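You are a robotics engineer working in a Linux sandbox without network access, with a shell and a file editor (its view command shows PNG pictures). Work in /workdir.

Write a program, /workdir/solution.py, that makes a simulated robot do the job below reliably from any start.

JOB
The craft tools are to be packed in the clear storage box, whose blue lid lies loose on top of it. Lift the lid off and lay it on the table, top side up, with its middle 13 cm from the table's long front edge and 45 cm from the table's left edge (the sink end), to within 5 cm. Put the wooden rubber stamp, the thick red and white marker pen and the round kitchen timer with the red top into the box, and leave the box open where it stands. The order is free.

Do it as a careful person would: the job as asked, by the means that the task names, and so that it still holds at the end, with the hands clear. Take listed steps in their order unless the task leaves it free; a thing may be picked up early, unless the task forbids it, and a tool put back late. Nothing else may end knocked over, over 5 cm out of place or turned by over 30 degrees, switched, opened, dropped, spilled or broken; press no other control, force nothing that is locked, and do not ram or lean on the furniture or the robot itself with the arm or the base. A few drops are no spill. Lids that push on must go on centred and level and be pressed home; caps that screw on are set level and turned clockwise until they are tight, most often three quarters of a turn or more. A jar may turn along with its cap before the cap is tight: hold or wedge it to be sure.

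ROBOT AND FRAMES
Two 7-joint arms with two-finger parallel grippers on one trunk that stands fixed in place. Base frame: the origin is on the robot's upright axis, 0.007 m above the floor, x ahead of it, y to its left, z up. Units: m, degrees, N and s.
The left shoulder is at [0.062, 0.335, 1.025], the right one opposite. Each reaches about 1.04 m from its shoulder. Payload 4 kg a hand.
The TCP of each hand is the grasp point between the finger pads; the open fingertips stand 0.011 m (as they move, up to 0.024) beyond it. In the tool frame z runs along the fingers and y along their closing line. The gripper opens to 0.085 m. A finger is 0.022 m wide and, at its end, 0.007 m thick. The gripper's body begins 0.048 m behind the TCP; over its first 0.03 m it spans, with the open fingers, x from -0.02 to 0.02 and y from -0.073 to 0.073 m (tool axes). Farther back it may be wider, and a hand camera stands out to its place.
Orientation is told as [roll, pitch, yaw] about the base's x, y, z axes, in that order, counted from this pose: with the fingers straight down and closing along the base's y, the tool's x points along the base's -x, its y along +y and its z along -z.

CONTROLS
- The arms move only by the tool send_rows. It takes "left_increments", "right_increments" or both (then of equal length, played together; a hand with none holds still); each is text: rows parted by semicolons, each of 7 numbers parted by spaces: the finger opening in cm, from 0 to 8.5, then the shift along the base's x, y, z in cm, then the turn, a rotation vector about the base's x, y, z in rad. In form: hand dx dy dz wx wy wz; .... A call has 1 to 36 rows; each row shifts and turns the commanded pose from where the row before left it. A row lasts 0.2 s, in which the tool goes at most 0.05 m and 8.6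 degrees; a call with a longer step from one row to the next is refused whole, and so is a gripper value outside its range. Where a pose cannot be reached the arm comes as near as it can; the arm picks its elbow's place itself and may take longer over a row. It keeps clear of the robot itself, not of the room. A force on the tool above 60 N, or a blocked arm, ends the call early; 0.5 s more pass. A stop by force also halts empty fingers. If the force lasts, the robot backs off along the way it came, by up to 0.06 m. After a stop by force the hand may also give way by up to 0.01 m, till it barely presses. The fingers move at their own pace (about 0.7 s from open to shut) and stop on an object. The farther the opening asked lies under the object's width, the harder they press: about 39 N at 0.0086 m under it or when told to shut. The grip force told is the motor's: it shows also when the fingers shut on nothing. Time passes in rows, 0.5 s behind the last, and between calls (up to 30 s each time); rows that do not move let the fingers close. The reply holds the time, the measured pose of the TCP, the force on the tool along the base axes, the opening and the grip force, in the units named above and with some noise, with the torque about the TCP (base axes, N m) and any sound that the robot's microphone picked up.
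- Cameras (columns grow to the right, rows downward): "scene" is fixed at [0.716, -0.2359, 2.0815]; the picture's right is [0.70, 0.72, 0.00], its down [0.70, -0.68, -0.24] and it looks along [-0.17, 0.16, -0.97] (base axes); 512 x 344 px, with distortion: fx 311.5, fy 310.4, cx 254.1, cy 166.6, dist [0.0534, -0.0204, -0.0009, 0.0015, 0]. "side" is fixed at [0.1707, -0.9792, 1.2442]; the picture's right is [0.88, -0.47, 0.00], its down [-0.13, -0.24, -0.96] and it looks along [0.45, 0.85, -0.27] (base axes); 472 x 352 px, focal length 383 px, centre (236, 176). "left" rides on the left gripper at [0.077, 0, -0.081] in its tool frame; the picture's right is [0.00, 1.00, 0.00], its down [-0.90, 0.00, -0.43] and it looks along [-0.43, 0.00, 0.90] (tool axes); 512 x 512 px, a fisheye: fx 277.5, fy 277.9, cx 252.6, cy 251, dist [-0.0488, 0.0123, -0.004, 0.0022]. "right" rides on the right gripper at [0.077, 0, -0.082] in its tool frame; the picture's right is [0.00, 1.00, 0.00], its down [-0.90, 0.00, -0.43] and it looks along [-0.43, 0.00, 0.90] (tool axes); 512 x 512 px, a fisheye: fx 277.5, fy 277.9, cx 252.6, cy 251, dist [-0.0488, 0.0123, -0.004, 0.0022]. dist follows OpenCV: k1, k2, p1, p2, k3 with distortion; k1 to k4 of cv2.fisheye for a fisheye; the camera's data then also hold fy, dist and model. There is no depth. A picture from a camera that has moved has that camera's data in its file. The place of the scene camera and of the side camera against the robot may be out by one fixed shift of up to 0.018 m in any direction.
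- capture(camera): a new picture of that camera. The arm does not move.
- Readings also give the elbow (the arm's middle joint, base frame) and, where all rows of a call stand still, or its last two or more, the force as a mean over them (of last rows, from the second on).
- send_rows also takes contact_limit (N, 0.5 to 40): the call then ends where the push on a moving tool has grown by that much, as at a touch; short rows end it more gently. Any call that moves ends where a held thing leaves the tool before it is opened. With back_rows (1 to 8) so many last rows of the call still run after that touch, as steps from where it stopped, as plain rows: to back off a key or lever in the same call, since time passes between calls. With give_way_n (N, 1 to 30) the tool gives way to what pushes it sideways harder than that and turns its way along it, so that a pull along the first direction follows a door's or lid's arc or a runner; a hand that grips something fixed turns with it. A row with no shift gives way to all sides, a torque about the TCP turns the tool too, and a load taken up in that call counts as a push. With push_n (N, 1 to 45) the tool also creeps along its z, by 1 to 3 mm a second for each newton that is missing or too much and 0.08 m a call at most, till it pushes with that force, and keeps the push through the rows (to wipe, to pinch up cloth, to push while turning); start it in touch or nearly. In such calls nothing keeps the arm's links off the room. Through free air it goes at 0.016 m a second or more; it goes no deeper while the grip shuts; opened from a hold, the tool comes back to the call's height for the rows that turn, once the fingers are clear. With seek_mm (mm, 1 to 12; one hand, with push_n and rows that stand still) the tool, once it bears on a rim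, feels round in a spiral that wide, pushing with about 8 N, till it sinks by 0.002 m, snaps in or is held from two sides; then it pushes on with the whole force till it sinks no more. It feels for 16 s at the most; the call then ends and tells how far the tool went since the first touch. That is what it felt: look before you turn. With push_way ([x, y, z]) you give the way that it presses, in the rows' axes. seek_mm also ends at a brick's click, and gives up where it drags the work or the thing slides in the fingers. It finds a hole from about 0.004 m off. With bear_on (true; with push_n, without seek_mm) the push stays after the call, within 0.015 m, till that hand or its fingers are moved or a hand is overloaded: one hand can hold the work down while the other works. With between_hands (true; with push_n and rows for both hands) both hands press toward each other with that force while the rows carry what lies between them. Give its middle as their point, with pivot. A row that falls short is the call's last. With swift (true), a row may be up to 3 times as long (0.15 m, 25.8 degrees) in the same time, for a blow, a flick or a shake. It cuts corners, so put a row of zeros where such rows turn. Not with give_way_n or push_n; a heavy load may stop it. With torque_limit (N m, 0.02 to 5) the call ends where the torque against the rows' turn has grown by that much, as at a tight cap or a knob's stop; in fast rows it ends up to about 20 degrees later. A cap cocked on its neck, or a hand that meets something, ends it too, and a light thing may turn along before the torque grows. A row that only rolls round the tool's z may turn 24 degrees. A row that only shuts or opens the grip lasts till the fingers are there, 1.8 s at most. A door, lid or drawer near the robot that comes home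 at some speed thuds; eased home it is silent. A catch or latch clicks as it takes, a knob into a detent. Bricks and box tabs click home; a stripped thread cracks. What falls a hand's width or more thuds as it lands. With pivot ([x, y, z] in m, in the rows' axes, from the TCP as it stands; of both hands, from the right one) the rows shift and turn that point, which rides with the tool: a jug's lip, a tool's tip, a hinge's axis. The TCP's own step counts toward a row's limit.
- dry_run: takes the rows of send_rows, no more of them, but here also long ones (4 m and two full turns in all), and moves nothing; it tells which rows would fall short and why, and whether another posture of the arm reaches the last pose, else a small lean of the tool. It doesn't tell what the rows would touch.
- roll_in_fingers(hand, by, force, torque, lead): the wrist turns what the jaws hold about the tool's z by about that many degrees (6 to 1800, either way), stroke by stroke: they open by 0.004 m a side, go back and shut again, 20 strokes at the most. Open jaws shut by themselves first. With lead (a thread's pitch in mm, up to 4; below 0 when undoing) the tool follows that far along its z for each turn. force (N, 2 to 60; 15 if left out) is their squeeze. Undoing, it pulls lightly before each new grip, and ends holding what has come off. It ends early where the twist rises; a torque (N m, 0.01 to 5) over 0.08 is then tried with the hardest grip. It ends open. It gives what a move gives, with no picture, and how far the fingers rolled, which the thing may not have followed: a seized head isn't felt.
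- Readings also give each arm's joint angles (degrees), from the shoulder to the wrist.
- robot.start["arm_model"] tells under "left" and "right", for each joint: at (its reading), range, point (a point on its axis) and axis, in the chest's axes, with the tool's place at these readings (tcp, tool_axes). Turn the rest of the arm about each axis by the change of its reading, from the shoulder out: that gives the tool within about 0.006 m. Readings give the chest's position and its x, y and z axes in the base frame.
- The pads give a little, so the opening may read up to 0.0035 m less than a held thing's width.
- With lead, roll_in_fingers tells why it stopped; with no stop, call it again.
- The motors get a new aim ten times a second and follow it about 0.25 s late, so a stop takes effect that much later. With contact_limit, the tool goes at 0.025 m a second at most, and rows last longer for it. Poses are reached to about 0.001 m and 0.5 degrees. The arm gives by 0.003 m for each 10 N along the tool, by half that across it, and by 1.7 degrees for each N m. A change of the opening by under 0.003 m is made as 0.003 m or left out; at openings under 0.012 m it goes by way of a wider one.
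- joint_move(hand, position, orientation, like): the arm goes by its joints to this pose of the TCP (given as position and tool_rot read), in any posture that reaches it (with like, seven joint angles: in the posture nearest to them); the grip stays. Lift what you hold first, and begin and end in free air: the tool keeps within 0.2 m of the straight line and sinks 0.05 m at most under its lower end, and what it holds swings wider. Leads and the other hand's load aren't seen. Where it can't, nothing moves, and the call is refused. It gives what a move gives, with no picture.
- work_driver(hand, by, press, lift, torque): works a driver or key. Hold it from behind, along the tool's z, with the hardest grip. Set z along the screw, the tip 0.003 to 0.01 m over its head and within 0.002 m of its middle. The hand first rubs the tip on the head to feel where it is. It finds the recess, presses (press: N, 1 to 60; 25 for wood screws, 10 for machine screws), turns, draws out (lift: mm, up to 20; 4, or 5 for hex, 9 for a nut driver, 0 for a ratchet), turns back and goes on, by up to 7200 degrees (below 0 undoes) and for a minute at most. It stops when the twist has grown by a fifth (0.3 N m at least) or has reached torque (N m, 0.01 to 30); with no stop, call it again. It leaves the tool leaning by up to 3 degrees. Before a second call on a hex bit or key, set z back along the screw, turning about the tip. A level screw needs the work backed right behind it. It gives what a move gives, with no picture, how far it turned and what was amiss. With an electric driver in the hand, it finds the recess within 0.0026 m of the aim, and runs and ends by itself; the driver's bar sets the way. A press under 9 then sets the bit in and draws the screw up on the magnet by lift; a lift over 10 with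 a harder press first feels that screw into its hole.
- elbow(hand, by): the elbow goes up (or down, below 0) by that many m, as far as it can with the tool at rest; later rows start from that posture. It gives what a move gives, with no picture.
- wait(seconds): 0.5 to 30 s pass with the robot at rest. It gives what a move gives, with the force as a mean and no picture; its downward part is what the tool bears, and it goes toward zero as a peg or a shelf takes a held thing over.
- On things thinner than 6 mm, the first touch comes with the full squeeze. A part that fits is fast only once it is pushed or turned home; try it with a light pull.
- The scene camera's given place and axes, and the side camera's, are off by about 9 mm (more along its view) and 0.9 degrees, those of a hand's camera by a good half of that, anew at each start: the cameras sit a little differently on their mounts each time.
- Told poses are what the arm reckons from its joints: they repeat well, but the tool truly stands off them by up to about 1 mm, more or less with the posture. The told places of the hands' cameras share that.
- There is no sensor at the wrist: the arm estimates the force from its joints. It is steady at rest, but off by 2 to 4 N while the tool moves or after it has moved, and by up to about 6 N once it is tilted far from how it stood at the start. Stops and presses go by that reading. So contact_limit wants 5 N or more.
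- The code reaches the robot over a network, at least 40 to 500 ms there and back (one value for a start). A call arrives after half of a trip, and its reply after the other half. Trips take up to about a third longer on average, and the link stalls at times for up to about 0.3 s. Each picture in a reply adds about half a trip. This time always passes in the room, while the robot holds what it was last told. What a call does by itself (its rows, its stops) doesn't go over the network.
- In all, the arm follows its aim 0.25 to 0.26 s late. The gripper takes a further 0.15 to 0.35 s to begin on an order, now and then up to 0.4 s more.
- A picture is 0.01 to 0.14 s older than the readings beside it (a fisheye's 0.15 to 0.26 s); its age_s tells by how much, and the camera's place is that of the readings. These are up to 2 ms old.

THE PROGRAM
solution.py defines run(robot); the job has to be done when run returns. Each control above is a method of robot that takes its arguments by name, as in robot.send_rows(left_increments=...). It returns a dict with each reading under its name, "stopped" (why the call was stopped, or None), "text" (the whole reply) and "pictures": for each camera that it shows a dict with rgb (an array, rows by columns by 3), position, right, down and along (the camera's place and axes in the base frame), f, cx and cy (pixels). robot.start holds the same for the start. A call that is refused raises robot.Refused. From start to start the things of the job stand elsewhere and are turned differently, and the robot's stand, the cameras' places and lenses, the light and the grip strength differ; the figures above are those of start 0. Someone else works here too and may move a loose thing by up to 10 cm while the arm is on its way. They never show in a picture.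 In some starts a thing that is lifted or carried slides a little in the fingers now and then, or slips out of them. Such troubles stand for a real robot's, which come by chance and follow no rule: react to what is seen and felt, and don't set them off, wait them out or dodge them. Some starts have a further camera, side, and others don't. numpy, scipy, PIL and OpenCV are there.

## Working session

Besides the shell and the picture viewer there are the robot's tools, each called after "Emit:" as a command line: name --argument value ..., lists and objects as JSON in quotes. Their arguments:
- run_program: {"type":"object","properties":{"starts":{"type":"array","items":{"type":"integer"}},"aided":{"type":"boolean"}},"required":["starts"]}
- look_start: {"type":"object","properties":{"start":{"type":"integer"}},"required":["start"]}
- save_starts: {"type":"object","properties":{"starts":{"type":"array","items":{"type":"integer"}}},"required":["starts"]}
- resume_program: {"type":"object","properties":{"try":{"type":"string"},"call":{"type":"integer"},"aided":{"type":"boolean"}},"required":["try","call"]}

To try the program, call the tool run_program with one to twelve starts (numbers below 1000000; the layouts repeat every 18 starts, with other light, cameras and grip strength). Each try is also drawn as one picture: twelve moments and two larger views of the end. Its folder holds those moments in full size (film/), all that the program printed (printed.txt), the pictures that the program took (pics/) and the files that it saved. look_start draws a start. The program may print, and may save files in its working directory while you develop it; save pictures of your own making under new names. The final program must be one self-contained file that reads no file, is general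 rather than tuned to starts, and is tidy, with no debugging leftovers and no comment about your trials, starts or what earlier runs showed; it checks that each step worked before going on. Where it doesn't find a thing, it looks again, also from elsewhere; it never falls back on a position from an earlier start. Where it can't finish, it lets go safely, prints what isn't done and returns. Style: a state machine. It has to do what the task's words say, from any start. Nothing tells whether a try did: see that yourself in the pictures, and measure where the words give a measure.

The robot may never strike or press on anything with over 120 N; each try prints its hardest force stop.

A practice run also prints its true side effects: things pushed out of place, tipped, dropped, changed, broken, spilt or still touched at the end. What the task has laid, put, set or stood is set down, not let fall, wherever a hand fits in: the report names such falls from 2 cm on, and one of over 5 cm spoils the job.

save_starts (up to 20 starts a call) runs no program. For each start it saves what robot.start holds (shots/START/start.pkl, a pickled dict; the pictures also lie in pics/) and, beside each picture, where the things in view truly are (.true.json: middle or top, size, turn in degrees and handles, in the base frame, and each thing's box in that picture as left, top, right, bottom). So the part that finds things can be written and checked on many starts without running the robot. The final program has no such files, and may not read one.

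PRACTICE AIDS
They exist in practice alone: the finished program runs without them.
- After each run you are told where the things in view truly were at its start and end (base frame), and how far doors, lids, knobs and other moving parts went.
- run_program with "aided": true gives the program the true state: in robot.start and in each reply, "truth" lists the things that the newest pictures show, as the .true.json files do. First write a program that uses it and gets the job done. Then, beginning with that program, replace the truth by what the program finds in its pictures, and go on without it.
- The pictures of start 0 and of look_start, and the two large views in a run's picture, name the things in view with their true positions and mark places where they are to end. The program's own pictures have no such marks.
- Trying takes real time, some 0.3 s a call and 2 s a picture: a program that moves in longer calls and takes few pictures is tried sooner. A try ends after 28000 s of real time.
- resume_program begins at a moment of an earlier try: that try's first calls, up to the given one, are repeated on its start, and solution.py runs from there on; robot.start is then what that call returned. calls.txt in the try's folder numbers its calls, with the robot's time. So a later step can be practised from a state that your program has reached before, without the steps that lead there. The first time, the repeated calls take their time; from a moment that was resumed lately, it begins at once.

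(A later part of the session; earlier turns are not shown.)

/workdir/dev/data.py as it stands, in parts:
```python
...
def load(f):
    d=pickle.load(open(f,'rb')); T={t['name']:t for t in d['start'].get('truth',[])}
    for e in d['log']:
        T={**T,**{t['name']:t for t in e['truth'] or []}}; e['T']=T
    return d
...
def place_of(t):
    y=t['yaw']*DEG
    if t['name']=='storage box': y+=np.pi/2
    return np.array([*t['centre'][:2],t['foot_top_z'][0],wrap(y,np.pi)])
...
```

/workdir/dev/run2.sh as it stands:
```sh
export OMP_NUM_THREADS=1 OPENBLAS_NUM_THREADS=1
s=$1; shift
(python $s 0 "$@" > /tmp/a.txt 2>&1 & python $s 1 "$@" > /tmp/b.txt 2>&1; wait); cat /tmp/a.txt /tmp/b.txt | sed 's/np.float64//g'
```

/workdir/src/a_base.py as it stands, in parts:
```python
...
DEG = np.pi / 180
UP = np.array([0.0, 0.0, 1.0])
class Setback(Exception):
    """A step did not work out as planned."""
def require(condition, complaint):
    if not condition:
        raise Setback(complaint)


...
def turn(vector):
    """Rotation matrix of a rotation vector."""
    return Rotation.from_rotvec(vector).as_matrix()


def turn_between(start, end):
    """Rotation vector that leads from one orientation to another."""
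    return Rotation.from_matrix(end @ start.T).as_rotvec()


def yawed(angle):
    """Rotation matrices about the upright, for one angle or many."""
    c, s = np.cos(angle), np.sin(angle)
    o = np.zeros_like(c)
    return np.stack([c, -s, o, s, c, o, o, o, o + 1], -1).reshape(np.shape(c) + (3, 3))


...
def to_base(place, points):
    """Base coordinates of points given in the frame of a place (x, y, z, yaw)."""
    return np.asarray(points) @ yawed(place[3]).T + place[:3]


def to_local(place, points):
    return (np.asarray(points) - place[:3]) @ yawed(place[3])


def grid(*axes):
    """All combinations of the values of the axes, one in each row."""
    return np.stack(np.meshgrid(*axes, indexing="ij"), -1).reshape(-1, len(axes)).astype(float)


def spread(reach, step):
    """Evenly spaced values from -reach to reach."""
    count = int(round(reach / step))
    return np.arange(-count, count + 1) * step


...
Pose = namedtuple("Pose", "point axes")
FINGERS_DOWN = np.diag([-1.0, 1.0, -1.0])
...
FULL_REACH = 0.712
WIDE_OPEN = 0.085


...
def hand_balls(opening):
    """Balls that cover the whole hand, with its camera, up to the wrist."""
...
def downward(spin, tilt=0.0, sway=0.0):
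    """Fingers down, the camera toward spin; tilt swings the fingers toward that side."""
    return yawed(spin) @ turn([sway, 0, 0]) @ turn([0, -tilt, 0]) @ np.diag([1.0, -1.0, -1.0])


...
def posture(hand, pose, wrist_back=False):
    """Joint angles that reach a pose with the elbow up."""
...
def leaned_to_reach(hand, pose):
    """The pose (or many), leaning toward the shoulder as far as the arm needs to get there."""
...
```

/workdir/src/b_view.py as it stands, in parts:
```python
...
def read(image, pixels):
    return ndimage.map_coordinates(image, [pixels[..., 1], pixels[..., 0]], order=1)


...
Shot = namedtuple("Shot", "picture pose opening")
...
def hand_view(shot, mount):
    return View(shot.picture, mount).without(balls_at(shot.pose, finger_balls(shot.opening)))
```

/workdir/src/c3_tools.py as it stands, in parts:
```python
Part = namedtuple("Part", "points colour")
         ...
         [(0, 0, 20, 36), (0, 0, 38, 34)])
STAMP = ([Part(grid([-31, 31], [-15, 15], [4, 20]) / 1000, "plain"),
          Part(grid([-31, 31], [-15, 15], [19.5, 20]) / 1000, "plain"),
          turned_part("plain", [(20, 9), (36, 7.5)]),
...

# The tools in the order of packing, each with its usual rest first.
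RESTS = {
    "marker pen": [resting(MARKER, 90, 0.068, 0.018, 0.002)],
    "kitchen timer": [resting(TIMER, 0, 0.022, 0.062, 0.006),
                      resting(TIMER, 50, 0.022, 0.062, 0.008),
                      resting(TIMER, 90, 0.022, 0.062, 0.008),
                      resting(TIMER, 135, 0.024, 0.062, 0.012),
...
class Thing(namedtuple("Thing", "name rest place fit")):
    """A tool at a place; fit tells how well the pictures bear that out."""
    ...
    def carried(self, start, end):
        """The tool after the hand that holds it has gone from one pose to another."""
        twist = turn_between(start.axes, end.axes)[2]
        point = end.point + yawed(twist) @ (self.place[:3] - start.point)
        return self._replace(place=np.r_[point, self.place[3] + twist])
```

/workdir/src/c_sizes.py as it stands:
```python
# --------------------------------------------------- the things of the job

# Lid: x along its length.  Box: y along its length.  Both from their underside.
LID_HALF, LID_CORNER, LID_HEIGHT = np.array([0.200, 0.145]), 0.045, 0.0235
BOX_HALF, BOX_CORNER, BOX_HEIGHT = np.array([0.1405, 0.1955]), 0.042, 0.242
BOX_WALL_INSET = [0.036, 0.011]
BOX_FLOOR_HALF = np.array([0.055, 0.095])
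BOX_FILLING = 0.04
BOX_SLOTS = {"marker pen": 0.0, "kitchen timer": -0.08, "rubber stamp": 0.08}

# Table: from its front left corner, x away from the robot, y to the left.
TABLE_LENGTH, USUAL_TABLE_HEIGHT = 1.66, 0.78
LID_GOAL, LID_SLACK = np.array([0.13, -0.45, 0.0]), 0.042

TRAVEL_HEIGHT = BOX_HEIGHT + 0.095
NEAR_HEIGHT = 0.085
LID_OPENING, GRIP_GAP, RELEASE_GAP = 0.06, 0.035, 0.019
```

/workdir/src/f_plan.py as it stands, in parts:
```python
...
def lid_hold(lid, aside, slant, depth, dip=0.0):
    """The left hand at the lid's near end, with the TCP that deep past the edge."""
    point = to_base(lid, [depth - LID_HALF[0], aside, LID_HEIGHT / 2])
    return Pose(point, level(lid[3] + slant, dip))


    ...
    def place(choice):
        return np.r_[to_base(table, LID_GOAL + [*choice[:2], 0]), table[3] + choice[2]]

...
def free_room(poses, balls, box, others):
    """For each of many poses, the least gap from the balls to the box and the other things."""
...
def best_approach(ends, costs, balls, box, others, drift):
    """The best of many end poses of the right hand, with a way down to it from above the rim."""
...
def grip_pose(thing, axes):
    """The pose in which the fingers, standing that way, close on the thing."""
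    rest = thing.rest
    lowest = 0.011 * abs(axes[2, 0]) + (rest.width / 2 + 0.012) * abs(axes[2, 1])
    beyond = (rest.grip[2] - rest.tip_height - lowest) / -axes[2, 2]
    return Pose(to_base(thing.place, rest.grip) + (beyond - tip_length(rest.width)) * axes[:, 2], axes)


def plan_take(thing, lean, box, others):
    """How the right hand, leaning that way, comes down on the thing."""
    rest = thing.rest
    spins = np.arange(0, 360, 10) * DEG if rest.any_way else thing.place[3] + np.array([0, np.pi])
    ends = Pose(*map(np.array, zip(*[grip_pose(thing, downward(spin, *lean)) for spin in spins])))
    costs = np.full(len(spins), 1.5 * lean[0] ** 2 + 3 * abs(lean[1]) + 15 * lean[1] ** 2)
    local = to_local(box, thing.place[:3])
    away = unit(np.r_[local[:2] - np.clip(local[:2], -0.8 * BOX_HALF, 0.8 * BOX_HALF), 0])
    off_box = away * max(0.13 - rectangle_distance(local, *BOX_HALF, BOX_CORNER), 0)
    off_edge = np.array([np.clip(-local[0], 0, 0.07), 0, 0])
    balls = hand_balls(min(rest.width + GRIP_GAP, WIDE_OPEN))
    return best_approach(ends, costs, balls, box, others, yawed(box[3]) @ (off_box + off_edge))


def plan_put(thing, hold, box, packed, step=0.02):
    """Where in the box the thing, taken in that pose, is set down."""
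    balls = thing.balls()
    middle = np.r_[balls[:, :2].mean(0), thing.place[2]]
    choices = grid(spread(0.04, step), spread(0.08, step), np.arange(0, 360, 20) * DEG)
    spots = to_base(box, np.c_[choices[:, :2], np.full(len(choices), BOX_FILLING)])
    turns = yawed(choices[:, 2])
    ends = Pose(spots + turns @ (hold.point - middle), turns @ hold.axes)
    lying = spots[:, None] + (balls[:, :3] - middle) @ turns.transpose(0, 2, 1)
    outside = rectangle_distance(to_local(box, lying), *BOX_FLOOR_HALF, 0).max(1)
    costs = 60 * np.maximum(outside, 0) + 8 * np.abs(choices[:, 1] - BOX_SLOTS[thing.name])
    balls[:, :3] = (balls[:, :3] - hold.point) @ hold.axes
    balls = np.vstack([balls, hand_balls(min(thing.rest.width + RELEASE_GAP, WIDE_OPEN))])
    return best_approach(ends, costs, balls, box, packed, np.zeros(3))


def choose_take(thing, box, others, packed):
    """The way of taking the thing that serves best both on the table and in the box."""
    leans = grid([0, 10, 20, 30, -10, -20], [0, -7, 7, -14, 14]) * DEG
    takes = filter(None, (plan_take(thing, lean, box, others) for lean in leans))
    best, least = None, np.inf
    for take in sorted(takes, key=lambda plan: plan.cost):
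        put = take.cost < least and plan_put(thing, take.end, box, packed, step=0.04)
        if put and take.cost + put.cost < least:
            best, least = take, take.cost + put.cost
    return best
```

```bash
cd /workdir && cp -r src /tmp/src_old && cat > src/e_arm.py <<'E'
# -------------------------------------------------------------------- arms

def raised(pose, height):
    """The same pose at another height."""
    return Pose(np.r_[pose.point[:2], height], pose.axes)


def shifted(pose, shift):
    return Pose(pose.point + shift, pose.axes)


def stacked(poses):
    return Pose(*map(np.array, zip(*poses)))


def in_steps(stops, step, swing):
    """Poses that lead from stop to stop, by no more than that shift and that turn at a time."""
    poses = []
    for start, goal in zip(stops, stops[1:]):
        shift, twist = goal.point - start.point, turn_between(start.axes, goal.axes)
        count = int(max(np.linalg.norm(shift) / step, np.linalg.norm(twist) / swing)) + 1
        poses += [Pose(start.point + part * shift, turn(part * twist) @ start.axes)
                  for part in np.arange(1, count + 1) / count]
    return poses


def way_through(hand, stops):
    """A way through poses with the fingers down, on which the camera never faces the robot."""
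    def split(pose):
        spin = np.arctan2(pose.axes[1, 0], pose.axes[0, 0])
        return np.r_[pose.point, spin, turn_between(downward(0.0), yawed(-spin) @ pose.axes)]

    way = stops[:1]
    for start, goal in zip(stops, stops[1:]):
        change = split(goal) - split(start)
        count = int(max(np.linalg.norm(change[:3]) / 0.04, abs(change[3]) / (16 * DEG))) + 1
        for values in np.linspace(split(start), split(goal), count + 1)[1:-1]:
            axes = yawed(values[3]) @ turn(values[4:]) @ downward(0.0)
            way.append(leaned_to_reach(hand, Pose(values[:3], axes)))
        way.append(goal)
    return way


def viewpoint(hand, eye):
    """A pose from which the hand's camera looks down from about the given place."""
    axes = downward(0.0, 22 * DEG)
    eye = np.r_[max(eye[0], NEAREST_EYE), eye[1:]]
    return leaned_to_reach(hand, Pose(eye - axes @ CAMERA_PLACE, axes))


class Arm:
    """Moves one arm and takes the pictures of its camera.

    empty_way leads the hand between free air and its work; load_way leads on from its grip.
    """

    def __init__(self, robot, hand):
        self.robot, self.hand, self.readings = robot, hand, robot.start
        self.aim, self.asked_opening = self.pose, WIDE_OPEN
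        self.mount = np.zeros(4)
        self.empty_way, self.load_way = [], []

    @property
    def pose(self):
        angles = Rotation.from_euler("xyz", self.readings[self.hand + "_tool_rot"], degrees=True)
        return Pose(np.array(self.readings[self.hand + "_position"], float),
                    angles.as_matrix() @ FINGERS_DOWN)

    @property
    def opening(self):
        return self.readings[self.hand + "_opening"]

    @property
    def holding(self):
        return (self.asked_opening == 0 and self.opening > 0.005
                and self.readings[self.hand + "_grasp_force"] > 8)

    def gap_to(self, pose):
        """How far the hand is from a pose; a turn counts as it shows at a tenth of a metre."""
        return max(np.linalg.norm(self.pose.point - pose.point),
                   0.1 * np.linalg.norm(turn_between(self.pose.axes, pose.axes)))

    def _increments(self, poses):
        rows = [[100 * self.asked_opening, *100 * (pose.point - last.point),
                 *turn_between(last.axes, pose.axes)] for last, pose in zip([self.aim, *poses], poses)]
        text = "; ".join(" ".join("%.5f" % number for number in row) for row in rows)
        return {self.hand + "_increments": text}

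    def _send(self, poses, **options):
        """Plays a row for each pose, as far as the arm gets; returns why it was stopped."""
        for first in range(0, len(poses), 36):
            part = poses[first:first + 36]
            self.readings = self.robot.send_rows(**self._increments(part), **options)
            if self.readings["stopped"] or "out of reach" in self.readings["text"]:
                self.aim = self.pose
                break
            self.aim = part[-1]
        stopped = self.readings["stopped"] or ""
        require("left the tool" not in stopped, "the %s hand lost what it held" % self.hand)
        return stopped

    def can_follow(self, poses):
        return "fall short" not in self.robot.dry_run(**self._increments(poses))["text"]

    def follow(self, poses, step=0.04, swing=8 * DEG, slack=0.02):
        """Goes through the poses in free air and comes to rest at the last."""
        goal = poses[-1]
        stopped = self._send(in_steps([self.aim, *poses, goal], step, swing))
        if not stopped and not self.holding and 0.003 < self.gap_to(goal) < 0.02:
            self.aim = self.pose
            stopped = self._send(in_steps([self.aim, goal, goal], step, swing))
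        require(not stopped, stopped)
        require(self.gap_to(goal) < slack, "the %s hand fell short of its goal" % self.hand)

    def go(self, *goals, slack=0.02):
        self.follow(way_through(self.hand, [self.aim, *goals])[1:], slack=slack)

    def feel_along(self, poses, force=8):
        """Goes slowly through the poses; tells whether something stopped the hand."""
        return bool(self._send(in_steps([self.aim, *poses], 0.005, 2 * DEG), contact_limit=force))

    def lower_along(self, poses, slack, force=8):
        """Feels its way down; a touch too far from the end counts only if it is felt again."""
        for _ in range(2):
            self.feel_along(poses, force)
            if self.gap_to(poses[-1]) < slack:
                return
            poses = [pose for pose in poses[:-1] if pose.point[2] < self.aim.point[2]] + poses[-1:]
        raise Setback("something is in the way of the %s hand" % self.hand)

    def press_along(self, poses, force=10):
        """Goes through the poses while the fingertips press on what is under them."""
        stopped = self._send(in_steps([self.aim, *poses], 0.01, 2 * DEG), push_n=force)
        self.aim = self.pose
        require(not stopped, stopped)

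    def swing_to(self, pose, wrist_back=False):
        """Goes by the joints to a pose high above the table, and brings the elbow up."""
        angles = Rotation.from_matrix(pose.axes @ FINGERS_DOWN).as_euler("xyz", degrees=True)
        self.readings = self.robot.joint_move(
            hand=self.hand, position=pose.point.tolist(), orientation=angles.tolist(),
            like=(posture(self.hand, pose, wrist_back) / DEG).tolist())
        self.aim, self.empty_way = self.pose, []
        require(self.gap_to(pose) < 0.02, "the %s arm did not get into its posture" % self.hand)

    def set_opening(self, opening):
        self.asked_opening = min(opening, WIDE_OPEN)
        self._send([self.aim] * 2)

    def retrace(self, way, goals):
        """Follows a way from where the hand is on it to the nearest of the goals' indices."""
        here = np.argmin([self.gap_to(pose) for pose in way])
        goal = min(goals, key=lambda index: abs(index - here))
        poses = way[here + 1:goal + 1] if goal > here else way[goal:here][::-1]
        self.follow(poses or [way[goal]], GENTLE_STEP)

    def withdraw(self, gap):
        """Puts a load back where it was taken, opens by that gap and rises into free air."""
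        if self.holding and self.load_way:
            self.retrace(self.load_way, [1])
            self.feel_along(self.load_way[:1])
            self.load_way = []
        self.set_opening(self.opening + gap)
        way = self.load_way or self.empty_way
        if way:
            heights = stacked(way).point[:, 2]
            self.retrace(way, np.flatnonzero(heights > heights.max() - 0.005))
        self.empty_way, self.load_way = [], []
        self.set_opening(WIDE_OPEN)

    def let_go(self):
        """Sets a load down on whatever is under it."""
        if self.holding:
            start = self.aim
            self.feel_along([shifted(start, -0.4 * UP)])
            self.set_opening(WIDE_OPEN)
            self.feel_along([shifted(start, 0.1 * UP)])

    def shot(self):
        picture = self.robot.capture(camera=self.hand)["pictures"][self.hand]
        return Shot(picture, self.pose, self.opening)

    def look(self):
        return hand_view(self.shot(), self.mount)


E
python - <<'E'
p='/workdir/src/a_base.py'; s=open(p).read()
s=s.replace('''WIDE_OPEN = 0.085
''','''CAMERA_PLACE, NEAREST_EYE = np.array([0.077, 0, -0.081]), 0.32
WIDE_OPEN = 0.085
''')
open(p,'w').write(s)
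p='/workdir/src/c_sizes.py'; s=open(p).read()
s=s.replace('''TABLE_LENGTH, USUAL_TABLE_HEIGHT = 1.66, 0.78
''','''TABLE_LENGTH, BARE_DEPTH, USUAL_TABLE_HEIGHT = 1.66, 0.30, 0.78
''').replace('''NEAR_HEIGHT = 0.085
''','''NEAR_HEIGHT, CLUTTER_HEIGHT = 0.085, 0.10
GENTLE_STEP = 0.02
''')
open(p,'w').write(s)
p='/workdir/src/c3_tools.py'; s=open(p).read()
s=s.replace('''STAMP = ([Part(grid([-31, 31], [-15, 15], [4, 20]) / 1000, "plain"),
''','''STAMP = ([Part(grid([-28, 28], [-12, 12], [0, 4]) / 1000, "red"),
          Part(grid([-31, 31], [-15, 15], [4, 20]) / 1000, "plain"),
''').replace("# The tools in the order of packing, each with its usual rest first.","# The ways in which each tool can rest, the usual one first.")
open(p,'w').write(s)
p='/workdir/src/f_plan.py'; s=open(p).read()
s=s.replace('''    """The left hand at the lid's near end, with the TCP that deep past the edge."""
    point = to_base(lid, [depth - LID_HALF[0], aside, LID_HEIGHT / 2])
''','''    """The left hand at the lid's near end, with the TCP that deep past the edge."""
    point = to_base(lid, [depth - LID_HALF[0], aside, LID_HEIGHT / 2 + LID_RAISE])
''')
s=s.replace("ends = Pose(*map(np.array, zip(*[grip_pose(thing, downward(spin, *lean)) for spin in spins])))","ends = stacked([grip_pose(thing, downward(spin, *lean)) for spin in spins])")
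s=s.replace('''def plan_put(''','''def load_balls(thing, hold):
    """Balls, in the tool frame, that cover the hand and the thing which it took in that pose."""
    balls = thing.balls()
    balls[:, :3] = (balls[:, :3] - hold.point) @ hold.axes
    return np.vstack([balls, hand_balls(min(thing.rest.width + RELEASE_GAP, WIDE_OPEN))])


def plan_put(''')
s=s.replace('''    balls[:, :3] = (balls[:, :3] - hold.point) @ hold.axes
    balls = np.vstack([balls, hand_balls(min(thing.rest.width + RELEASE_GAP, WIDE_OPEN))])
    return best_approach(ends, costs, balls, box, packed, np.zeros(3))
''','''    return best_approach(ends, costs, load_balls(thing, hold), box, packed, np.zeros(3))


def plan_carry(thing, hold, put, box, others, lifts):
    """The way from the grip to above the box: low over the table, and up beside the box."""
    balls = load_balls(thing, hold)

    def way(choice):
        aside, gap, lift = choice
        foot = to_base(box, [aside, -BOX_HALF[1] - gap, hold.point[2] - box[2] + lift])
        spun = Pose(foot, put.end.axes)
        stops = [shifted(hold, lift * UP), Pose(foot, hold.axes), spun,
                 raised(spun, put.high.point[2]), put.high]
        return way_through("right", [hold] + [leaned_to_reach("right", stop) for stop in stops])

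    def cost(choice):
        room = free_room(stacked(way(choice)), balls, box, others)
        return np.exp(-room / 0.01).sum() + np.abs(choice) @ [3, 2, 4]

    return way(min(grid([0, -0.04, 0.04], np.arange(0.1, 0.23, 0.03), lifts), key=cost))
''')
open(p,'w').write(s)
p='/workdir/src/c_sizes.py'; s=open(p).read()
s=s.replace('''LID_OPENING, GRIP_GAP, RELEASE_GAP = 0.06, 0.035, 0.019
''','''LID_OPENING, GRIP_GAP, RELEASE_GAP = 0.06, 0.035, 0.019
LID_RAISE = 0.003  # the shutting fingers lift the lid rather than press it on the rim
''')
open(p,'w').write(s)
E
cat > dev/t_order.py <<'E'
exec(open('dev/data.py').read())
import json
for s in range(18)[int(sys.argv[1])::2]:
    T={}
    for f in glob.glob('shots/%d/**/*.true.json'%s,recursive=True):
        d=json.load(open(f)); d=d if isinstance(d,list) else d.get('things',d)
        for t in d: T[t['name']]=t
    box=place_of(T['storage box']); loose={n:Thing(n,RESTS[n][0],place_of(T[n]),1) for n in RESTS}; packed=[]; out=[]
    while loose:
        plans=[]
        for tool in sorted(loose.values(),key=lambda t:-to_local(box,t.place[:3])[1]):
            others=[o for o in loose.values() if o is not tool]
            take=choose_take(tool,box,others,packed); plans+=[(tool,take)] if take else []
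            if take and take.room>0.012: break
        tool,take=max(plans,key=lambda p:p[1].room); del loose[tool.name]
        put=plan_put(tool,take.end,box,packed); t0=time.time()
        way=plan_carry(tool,take.end,put,box,list(loose.values()),[0.03 if 'marker' in tool.name else 0.06,0.1]); S=stacked(way)
        room=free_room(S,load_balls(tool,take.end),box,list(loose.values()))[2:].min()
        tilt=np.degrees(np.arccos(np.clip((S.axes@take.end.axes.T)[:,2,2],-1,1))); low=S.point[:,2]<take.end.point[2]+0.11
        out.append('%s%d take %2.0f put %2.0f c%.1f way %2.0f lean %2.0f tilt %2.0f/%2.0f'%(tool.name[:3],len(plans),1000*take.room,1000*put.room,put.cost,1000*room,np.degrees(np.arccos(-take.end.axes[2,2])),tilt[low].max(),tilt.max()))
        packed.append(tool.carried(take.end,put.end))
    print('%2d'%s,' | '.join(out))
E
bash dev/run2.sh dev/t_order.py
```

```text
 0 mar1 take 44 put 51 c0.1 way 24 lean  0 tilt  0/19 | rub1 take 75 put 27 c0.4 way 21 lean 20 tilt  2/15 | kit1 take 300 put 22 c0.6 way 50 lean 10 tilt  0/14
 2 kit1 take 55 put 41 c0.1 way 52 lean  0 tilt  0/ 5 | mar1 take 75 put 39 c0.4 way 50 lean 10 tilt  0/ 6 | rub1 take 137 put 18 c0.8 way 25 lean 20 tilt  1/16
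 4 rub1 take 45 put 46 c0.3 way 24 lean 20 tilt  0/11 | kit1 take 85 put 41 c0.1 way 52 lean  0 tilt  0/ 7 | mar1 take 366 put 11 c1.4 way 50 lean  0 tilt  0/15
 6 rub1 take 56 put 39 c0.2 way 24 lean 10 tilt  0/14 | mar1 take 78 put 31 c0.2 way 46 lean 10 tilt  0/ 1 | kit1 take 279 put 16 c1.0 way 52 lean  0 tilt  0/ 7
 8 mar1 take 55 put 48 c0.1 way 28 lean  0 tilt  0/ 0 | kit1 take 91 put 14 c1.2 way 52 lean  0 tilt  0/ 0 | rub1 take 265 put 15 c0.9 way 24 lean 10 tilt  0/ 0
10 kit1 take 40 put 41 c0.1 way 25 lean  0 tilt  1/13 | mar1 take 24 put 35 c0.4 way 58 lean 10 tilt  0/14 | rub1 take 243 put 22 c0.6 way 23 lean 20 tilt  0/12
12 rub1 take 47 put 35 c0.1 way 22 lean 20 tilt  0/12 | mar1 take 45 put 38 c0.3 way 17 lean 10 tilt  0/ 8 | kit1 take 279 put 21 c0.6 way 50 lean 10 tilt  0/15
14 kit1 take 73 put 46 c0.2 way 47 lean 10 tilt  0/19 | rub1 take 121 put 38 c0.1 way 25 lean 30 tilt  0/17 | mar1 take 304 put  2 c4.1 way 47 lean 31 tilt  1/15
16 kit1 take 36 put 39 c0.2 way 39 lean 10 tilt  1/19 | rub1 take 53 put 41 c0.3 way 22 lean 20 tilt  0/16 | mar1 take 130 put 13 c1.1 way 44 lean 12 tilt  0/13
 1 kit1 take 44 put 42 c0.1 way 41 lean  0 tilt  0/ 0 | rub1 take 119 put 34 c0.1 way 25 lean 10 tilt  0/ 0 | mar1 take 241 put 16 c0.9 way 56 lean 10 tilt  0/ 0
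 3 rub1 take 40 put 42 c0.2 way 27 lean 10 tilt  1/19 | mar1 take 52 put 37 c0.3 way 55 lean 10 tilt  0/ 6 | kit1 take 265 put 23 c0.6 way 50 lean 10 tilt  0/13
 5 rub1 take 54 put 31 c0.2 way 24 lean 10 tilt  0/12 | kit1 take 154 put 40 c0.1 way 52 lean  0 tilt  0/ 7 | mar1 take 257 put 17 c0.9 way 55 lean 10 tilt  0/11
 7 kit1 take 48 put 42 c0.1 way 52 lean  0 tilt  0/13 | mar1 take 59 put 42 c0.4 way 52 lean 10 tilt  0/12 | rub1 take 280 put 23 c0.6 way 23 lean 10 tilt  1/19
 9 kit1 take 40 put 36 c0.1 way 43 lean 10 tilt  2/20 | rub1 take 70 put 35 c0.1 way 25 lean 10 tilt  0/14 | mar1 take 229 put  8 c1.9 way 47 lean 30 tilt  2/ 8
11 rub1 take 38 put 44 c0.3 way 24 lean 20 tilt  0/16 | kit1 take 44 put 36 c0.2 way 47 lean 10 tilt  0/19 | mar1 take 347 put 15 c1.0 way 55 lean 12 tilt  0/14
13 kit2 take 41 put 43 c0.1 way 52 lean  0 tilt  0/ 0 | mar1 take 57 put 31 c0.4 way 48 lean  0 tilt  0/ 3 | rub1 take 147 put 17 c1.0 way 26 lean  0 tilt  0/ 6
15 rub1 take 47 put 45 c0.2 way 25 lean 10 tilt  0/ 9 | mar1 take 107 put 31 c0.2 way 55 lean  0 tilt  0/ 7 | kit1 take 238 put  5 c2.5 way 52 lean  0 tilt  0/ 1
17 rub1 take 46 put 48 c0.2 way 26 lean  0 tilt  0/10 | kit1 take 79 put 39 c0.1 way 52 lean  0 tilt  0/ 0 | mar1 take 269 put 11 c1.3 way 49 lean  0 tilt  0/ 3
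```

```bash
cd /workdir && sed -i 's/costs = 60 \* np.maximum(outside, 0) + 8 \* np.abs(choices\[:, 1\] - BOX_SLOTS\[thing.name\])/costs = 60 * np.maximum(outside, 0) + 8 * np.abs(choices[:, :2] - BOX_SLOTS[thing.name]).sum(1)/' src/f_plan.py && cat > dev/t_slots.py <<'E'
exec(open('dev/data.py').read())
import json
L=[]
for s in range(18):
    T={}
    for f in glob.glob('shots/%d/**/*.true.json'%s,recursive=True):
        d=json.load(open(f)); d=d if isinstance(d,list) else d.get('things',d)
        for t in d: T[t['name']]=t
    L.append(T)
for slots in eval(sys.argv[2])[int(sys.argv[1])::2]:
    BOX_SLOTS=dict(zip(RESTS,slots)); R=[]; lean=[]
    for T in L:
        box=place_of(T['storage box']); loose={n:Thing(n,RESTS[n][0],place_of(T[n]),1) for n in RESTS}; packed=[]; out=[]
        while loose:
            tool=max(loose.values(),key=lambda t:to_local(box,t.place[:3])[1]); del loose[tool.name]
            take=choose_take(tool,box,list(loose.values()),packed)
            put=plan_put(tool,take.end,box,packed); out.append((put.room,tool.name[0]+str(len(packed))))
            packed.append(tool.carried(take.end,put.end))
        R.append(min(out))
    print(slots,' '.join('%.0f%s'%(1000*r,n) for r,n in sorted(R)))
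E
bash dev/run2.sh dev/t_slots.py "[[(0,0),(.02,-.08),(.02,.08)],[(0,0),(.04,-.08),(.04,.08)],[(0,0),(-.04,-.08),(-.04,.08)],[(0,0),(.04,-.08),(-.04,.08)],[(0,0),(-.04,-.08),(.04,.08)],[(0,0),(.02,.08),(-.04,-.08)],[(0,0),(-.02,.08),(.04,-.08)],[(0,.02),(0,-.07),(.04,.08)]]"
```

```text
[(0, 0), (0.02, -0.08), (0.02, 0.08)] 5k2 8m2 11m2 12m2 12m2 13m2 14m2 14k1 16m2 17m2 18r2 21k2 22r2 22k2 23k2 23k2 23r2 29k1
[(0, 0), (-0.04, -0.08), (-0.04, 0.08)] 9m2 9k2 10k2 10m2 14k1 14m2 15m2 17k2 17m2 17m2 20r2 21k2 21r2 21m2 22k2 23m2 26k0 27r2
[(0, 0), (-0.04, -0.08), (0.04, 0.08)] 6k2 7m2 8m2 9k2 11m2 13m2 14m2 14k1 15m2 16m2 16m2 20r2 21r2 21k2 22k2 23k2 26k0 29k1
[(0, 0), (-0.02, 0.08), (0.04, -0.08)] -4m2 5m2 6m2 11m2 13m2 14m2 14k1 15m2 15m2 17r2 17k2 18k2 23k2 23k2 23k2 23r2 28r2 29k1
[(0, 0), (0.04, -0.08), (0.04, 0.08)] 5k2 9m2 9k2 11m2 13m2 14m2 14m2 14k1 15m2 16m2 17m2 17r2 21k2 22r2 22k2 23k2 23r2 29k1
[(0, 0), (0.04, -0.08), (-0.04, 0.08)] 8m2 9k2 10k2 11m2 11m2 12m2 13m2 13m2 14k1 16m2 17k2 17m2 18r2 21k2 22r2 22k2 23r2 27r2
[(0, 0), (0.02, 0.08), (-0.04, -0.08)] -1m2 7k2 10k2 12m2 12m2 14k1 15m2 16m2 17m2 17m2 17k2 18m2 21r2 23k2 24k2 29k1 29r2 29r2
[(0, 0.02), (0, -0.07), (0.04, 0.08)] 4m2 5m2 5k2 6m2 9k2 9m2 11m2 13m2 13m2 15m2 17r2 20r1 21r2 21k2 22r2 22r2 22r2 23k2
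```

```bash
cd /workdir && python - <<'E'
p='src/f_plan.py'; s=open(p).read()
s=s.replace("packed, step=0.02):","packed, step=0.015):").replace("spread(0.04, step), spread(0.08, step)","spread(0.045, step), spread(0.09, step)").replace("packed, step=0.04)","packed, step=0.045)")
open(p,'w').write(s)
E
time bash dev/run2.sh dev/t_slots.py "[[(0,0),(-.045,-.09),(-.045,.09)],[(0,0),(-.03,-.09),(-.03,.09)],[(0,0),(0,-.09),(0,.09)],[(0,0.015),(0,-.09),(-.03,.09)]]"
```

```text
[(0, 0), (-0.045, -0.09), (-0.045, 0.09)] 9m2 14m2 14m2 16m2 17m2 17r2 17m2 17r2 18k2 18k2 21k2 22k2 22m2 24r2 24r2 26m2 28k2 29k1
[(0, 0), (0, -0.09), (0, 0.09)] 3m2 11m2 12m2 14m2 16m2 18k2 18r2 20m2 20k2 22r2 23k2 23k2 24r2 25m2 25m2 29k1 30r2 35k2
[(0, 0), (-0.03, -0.09), (-0.03, 0.09)] 9m2 12m2 14m2 17m2 17m2 17r2 17m2 18m2 18m2 18k2 18k2 18r2 21k2 22k2 24r2 24r2 28k2 29k1
[(0, 0.015), (0, -0.09), (-0.03, 0.09)] 8m2 12m2 14m2 14m2 15m2 15m2 15r2 17m2 18k2 19m2 21k2 22r2 22k2 24r2 25k2 28k2 30r2 34k1
real	0m42.669s
user	1m18.910s
sys	0m3.380s
```

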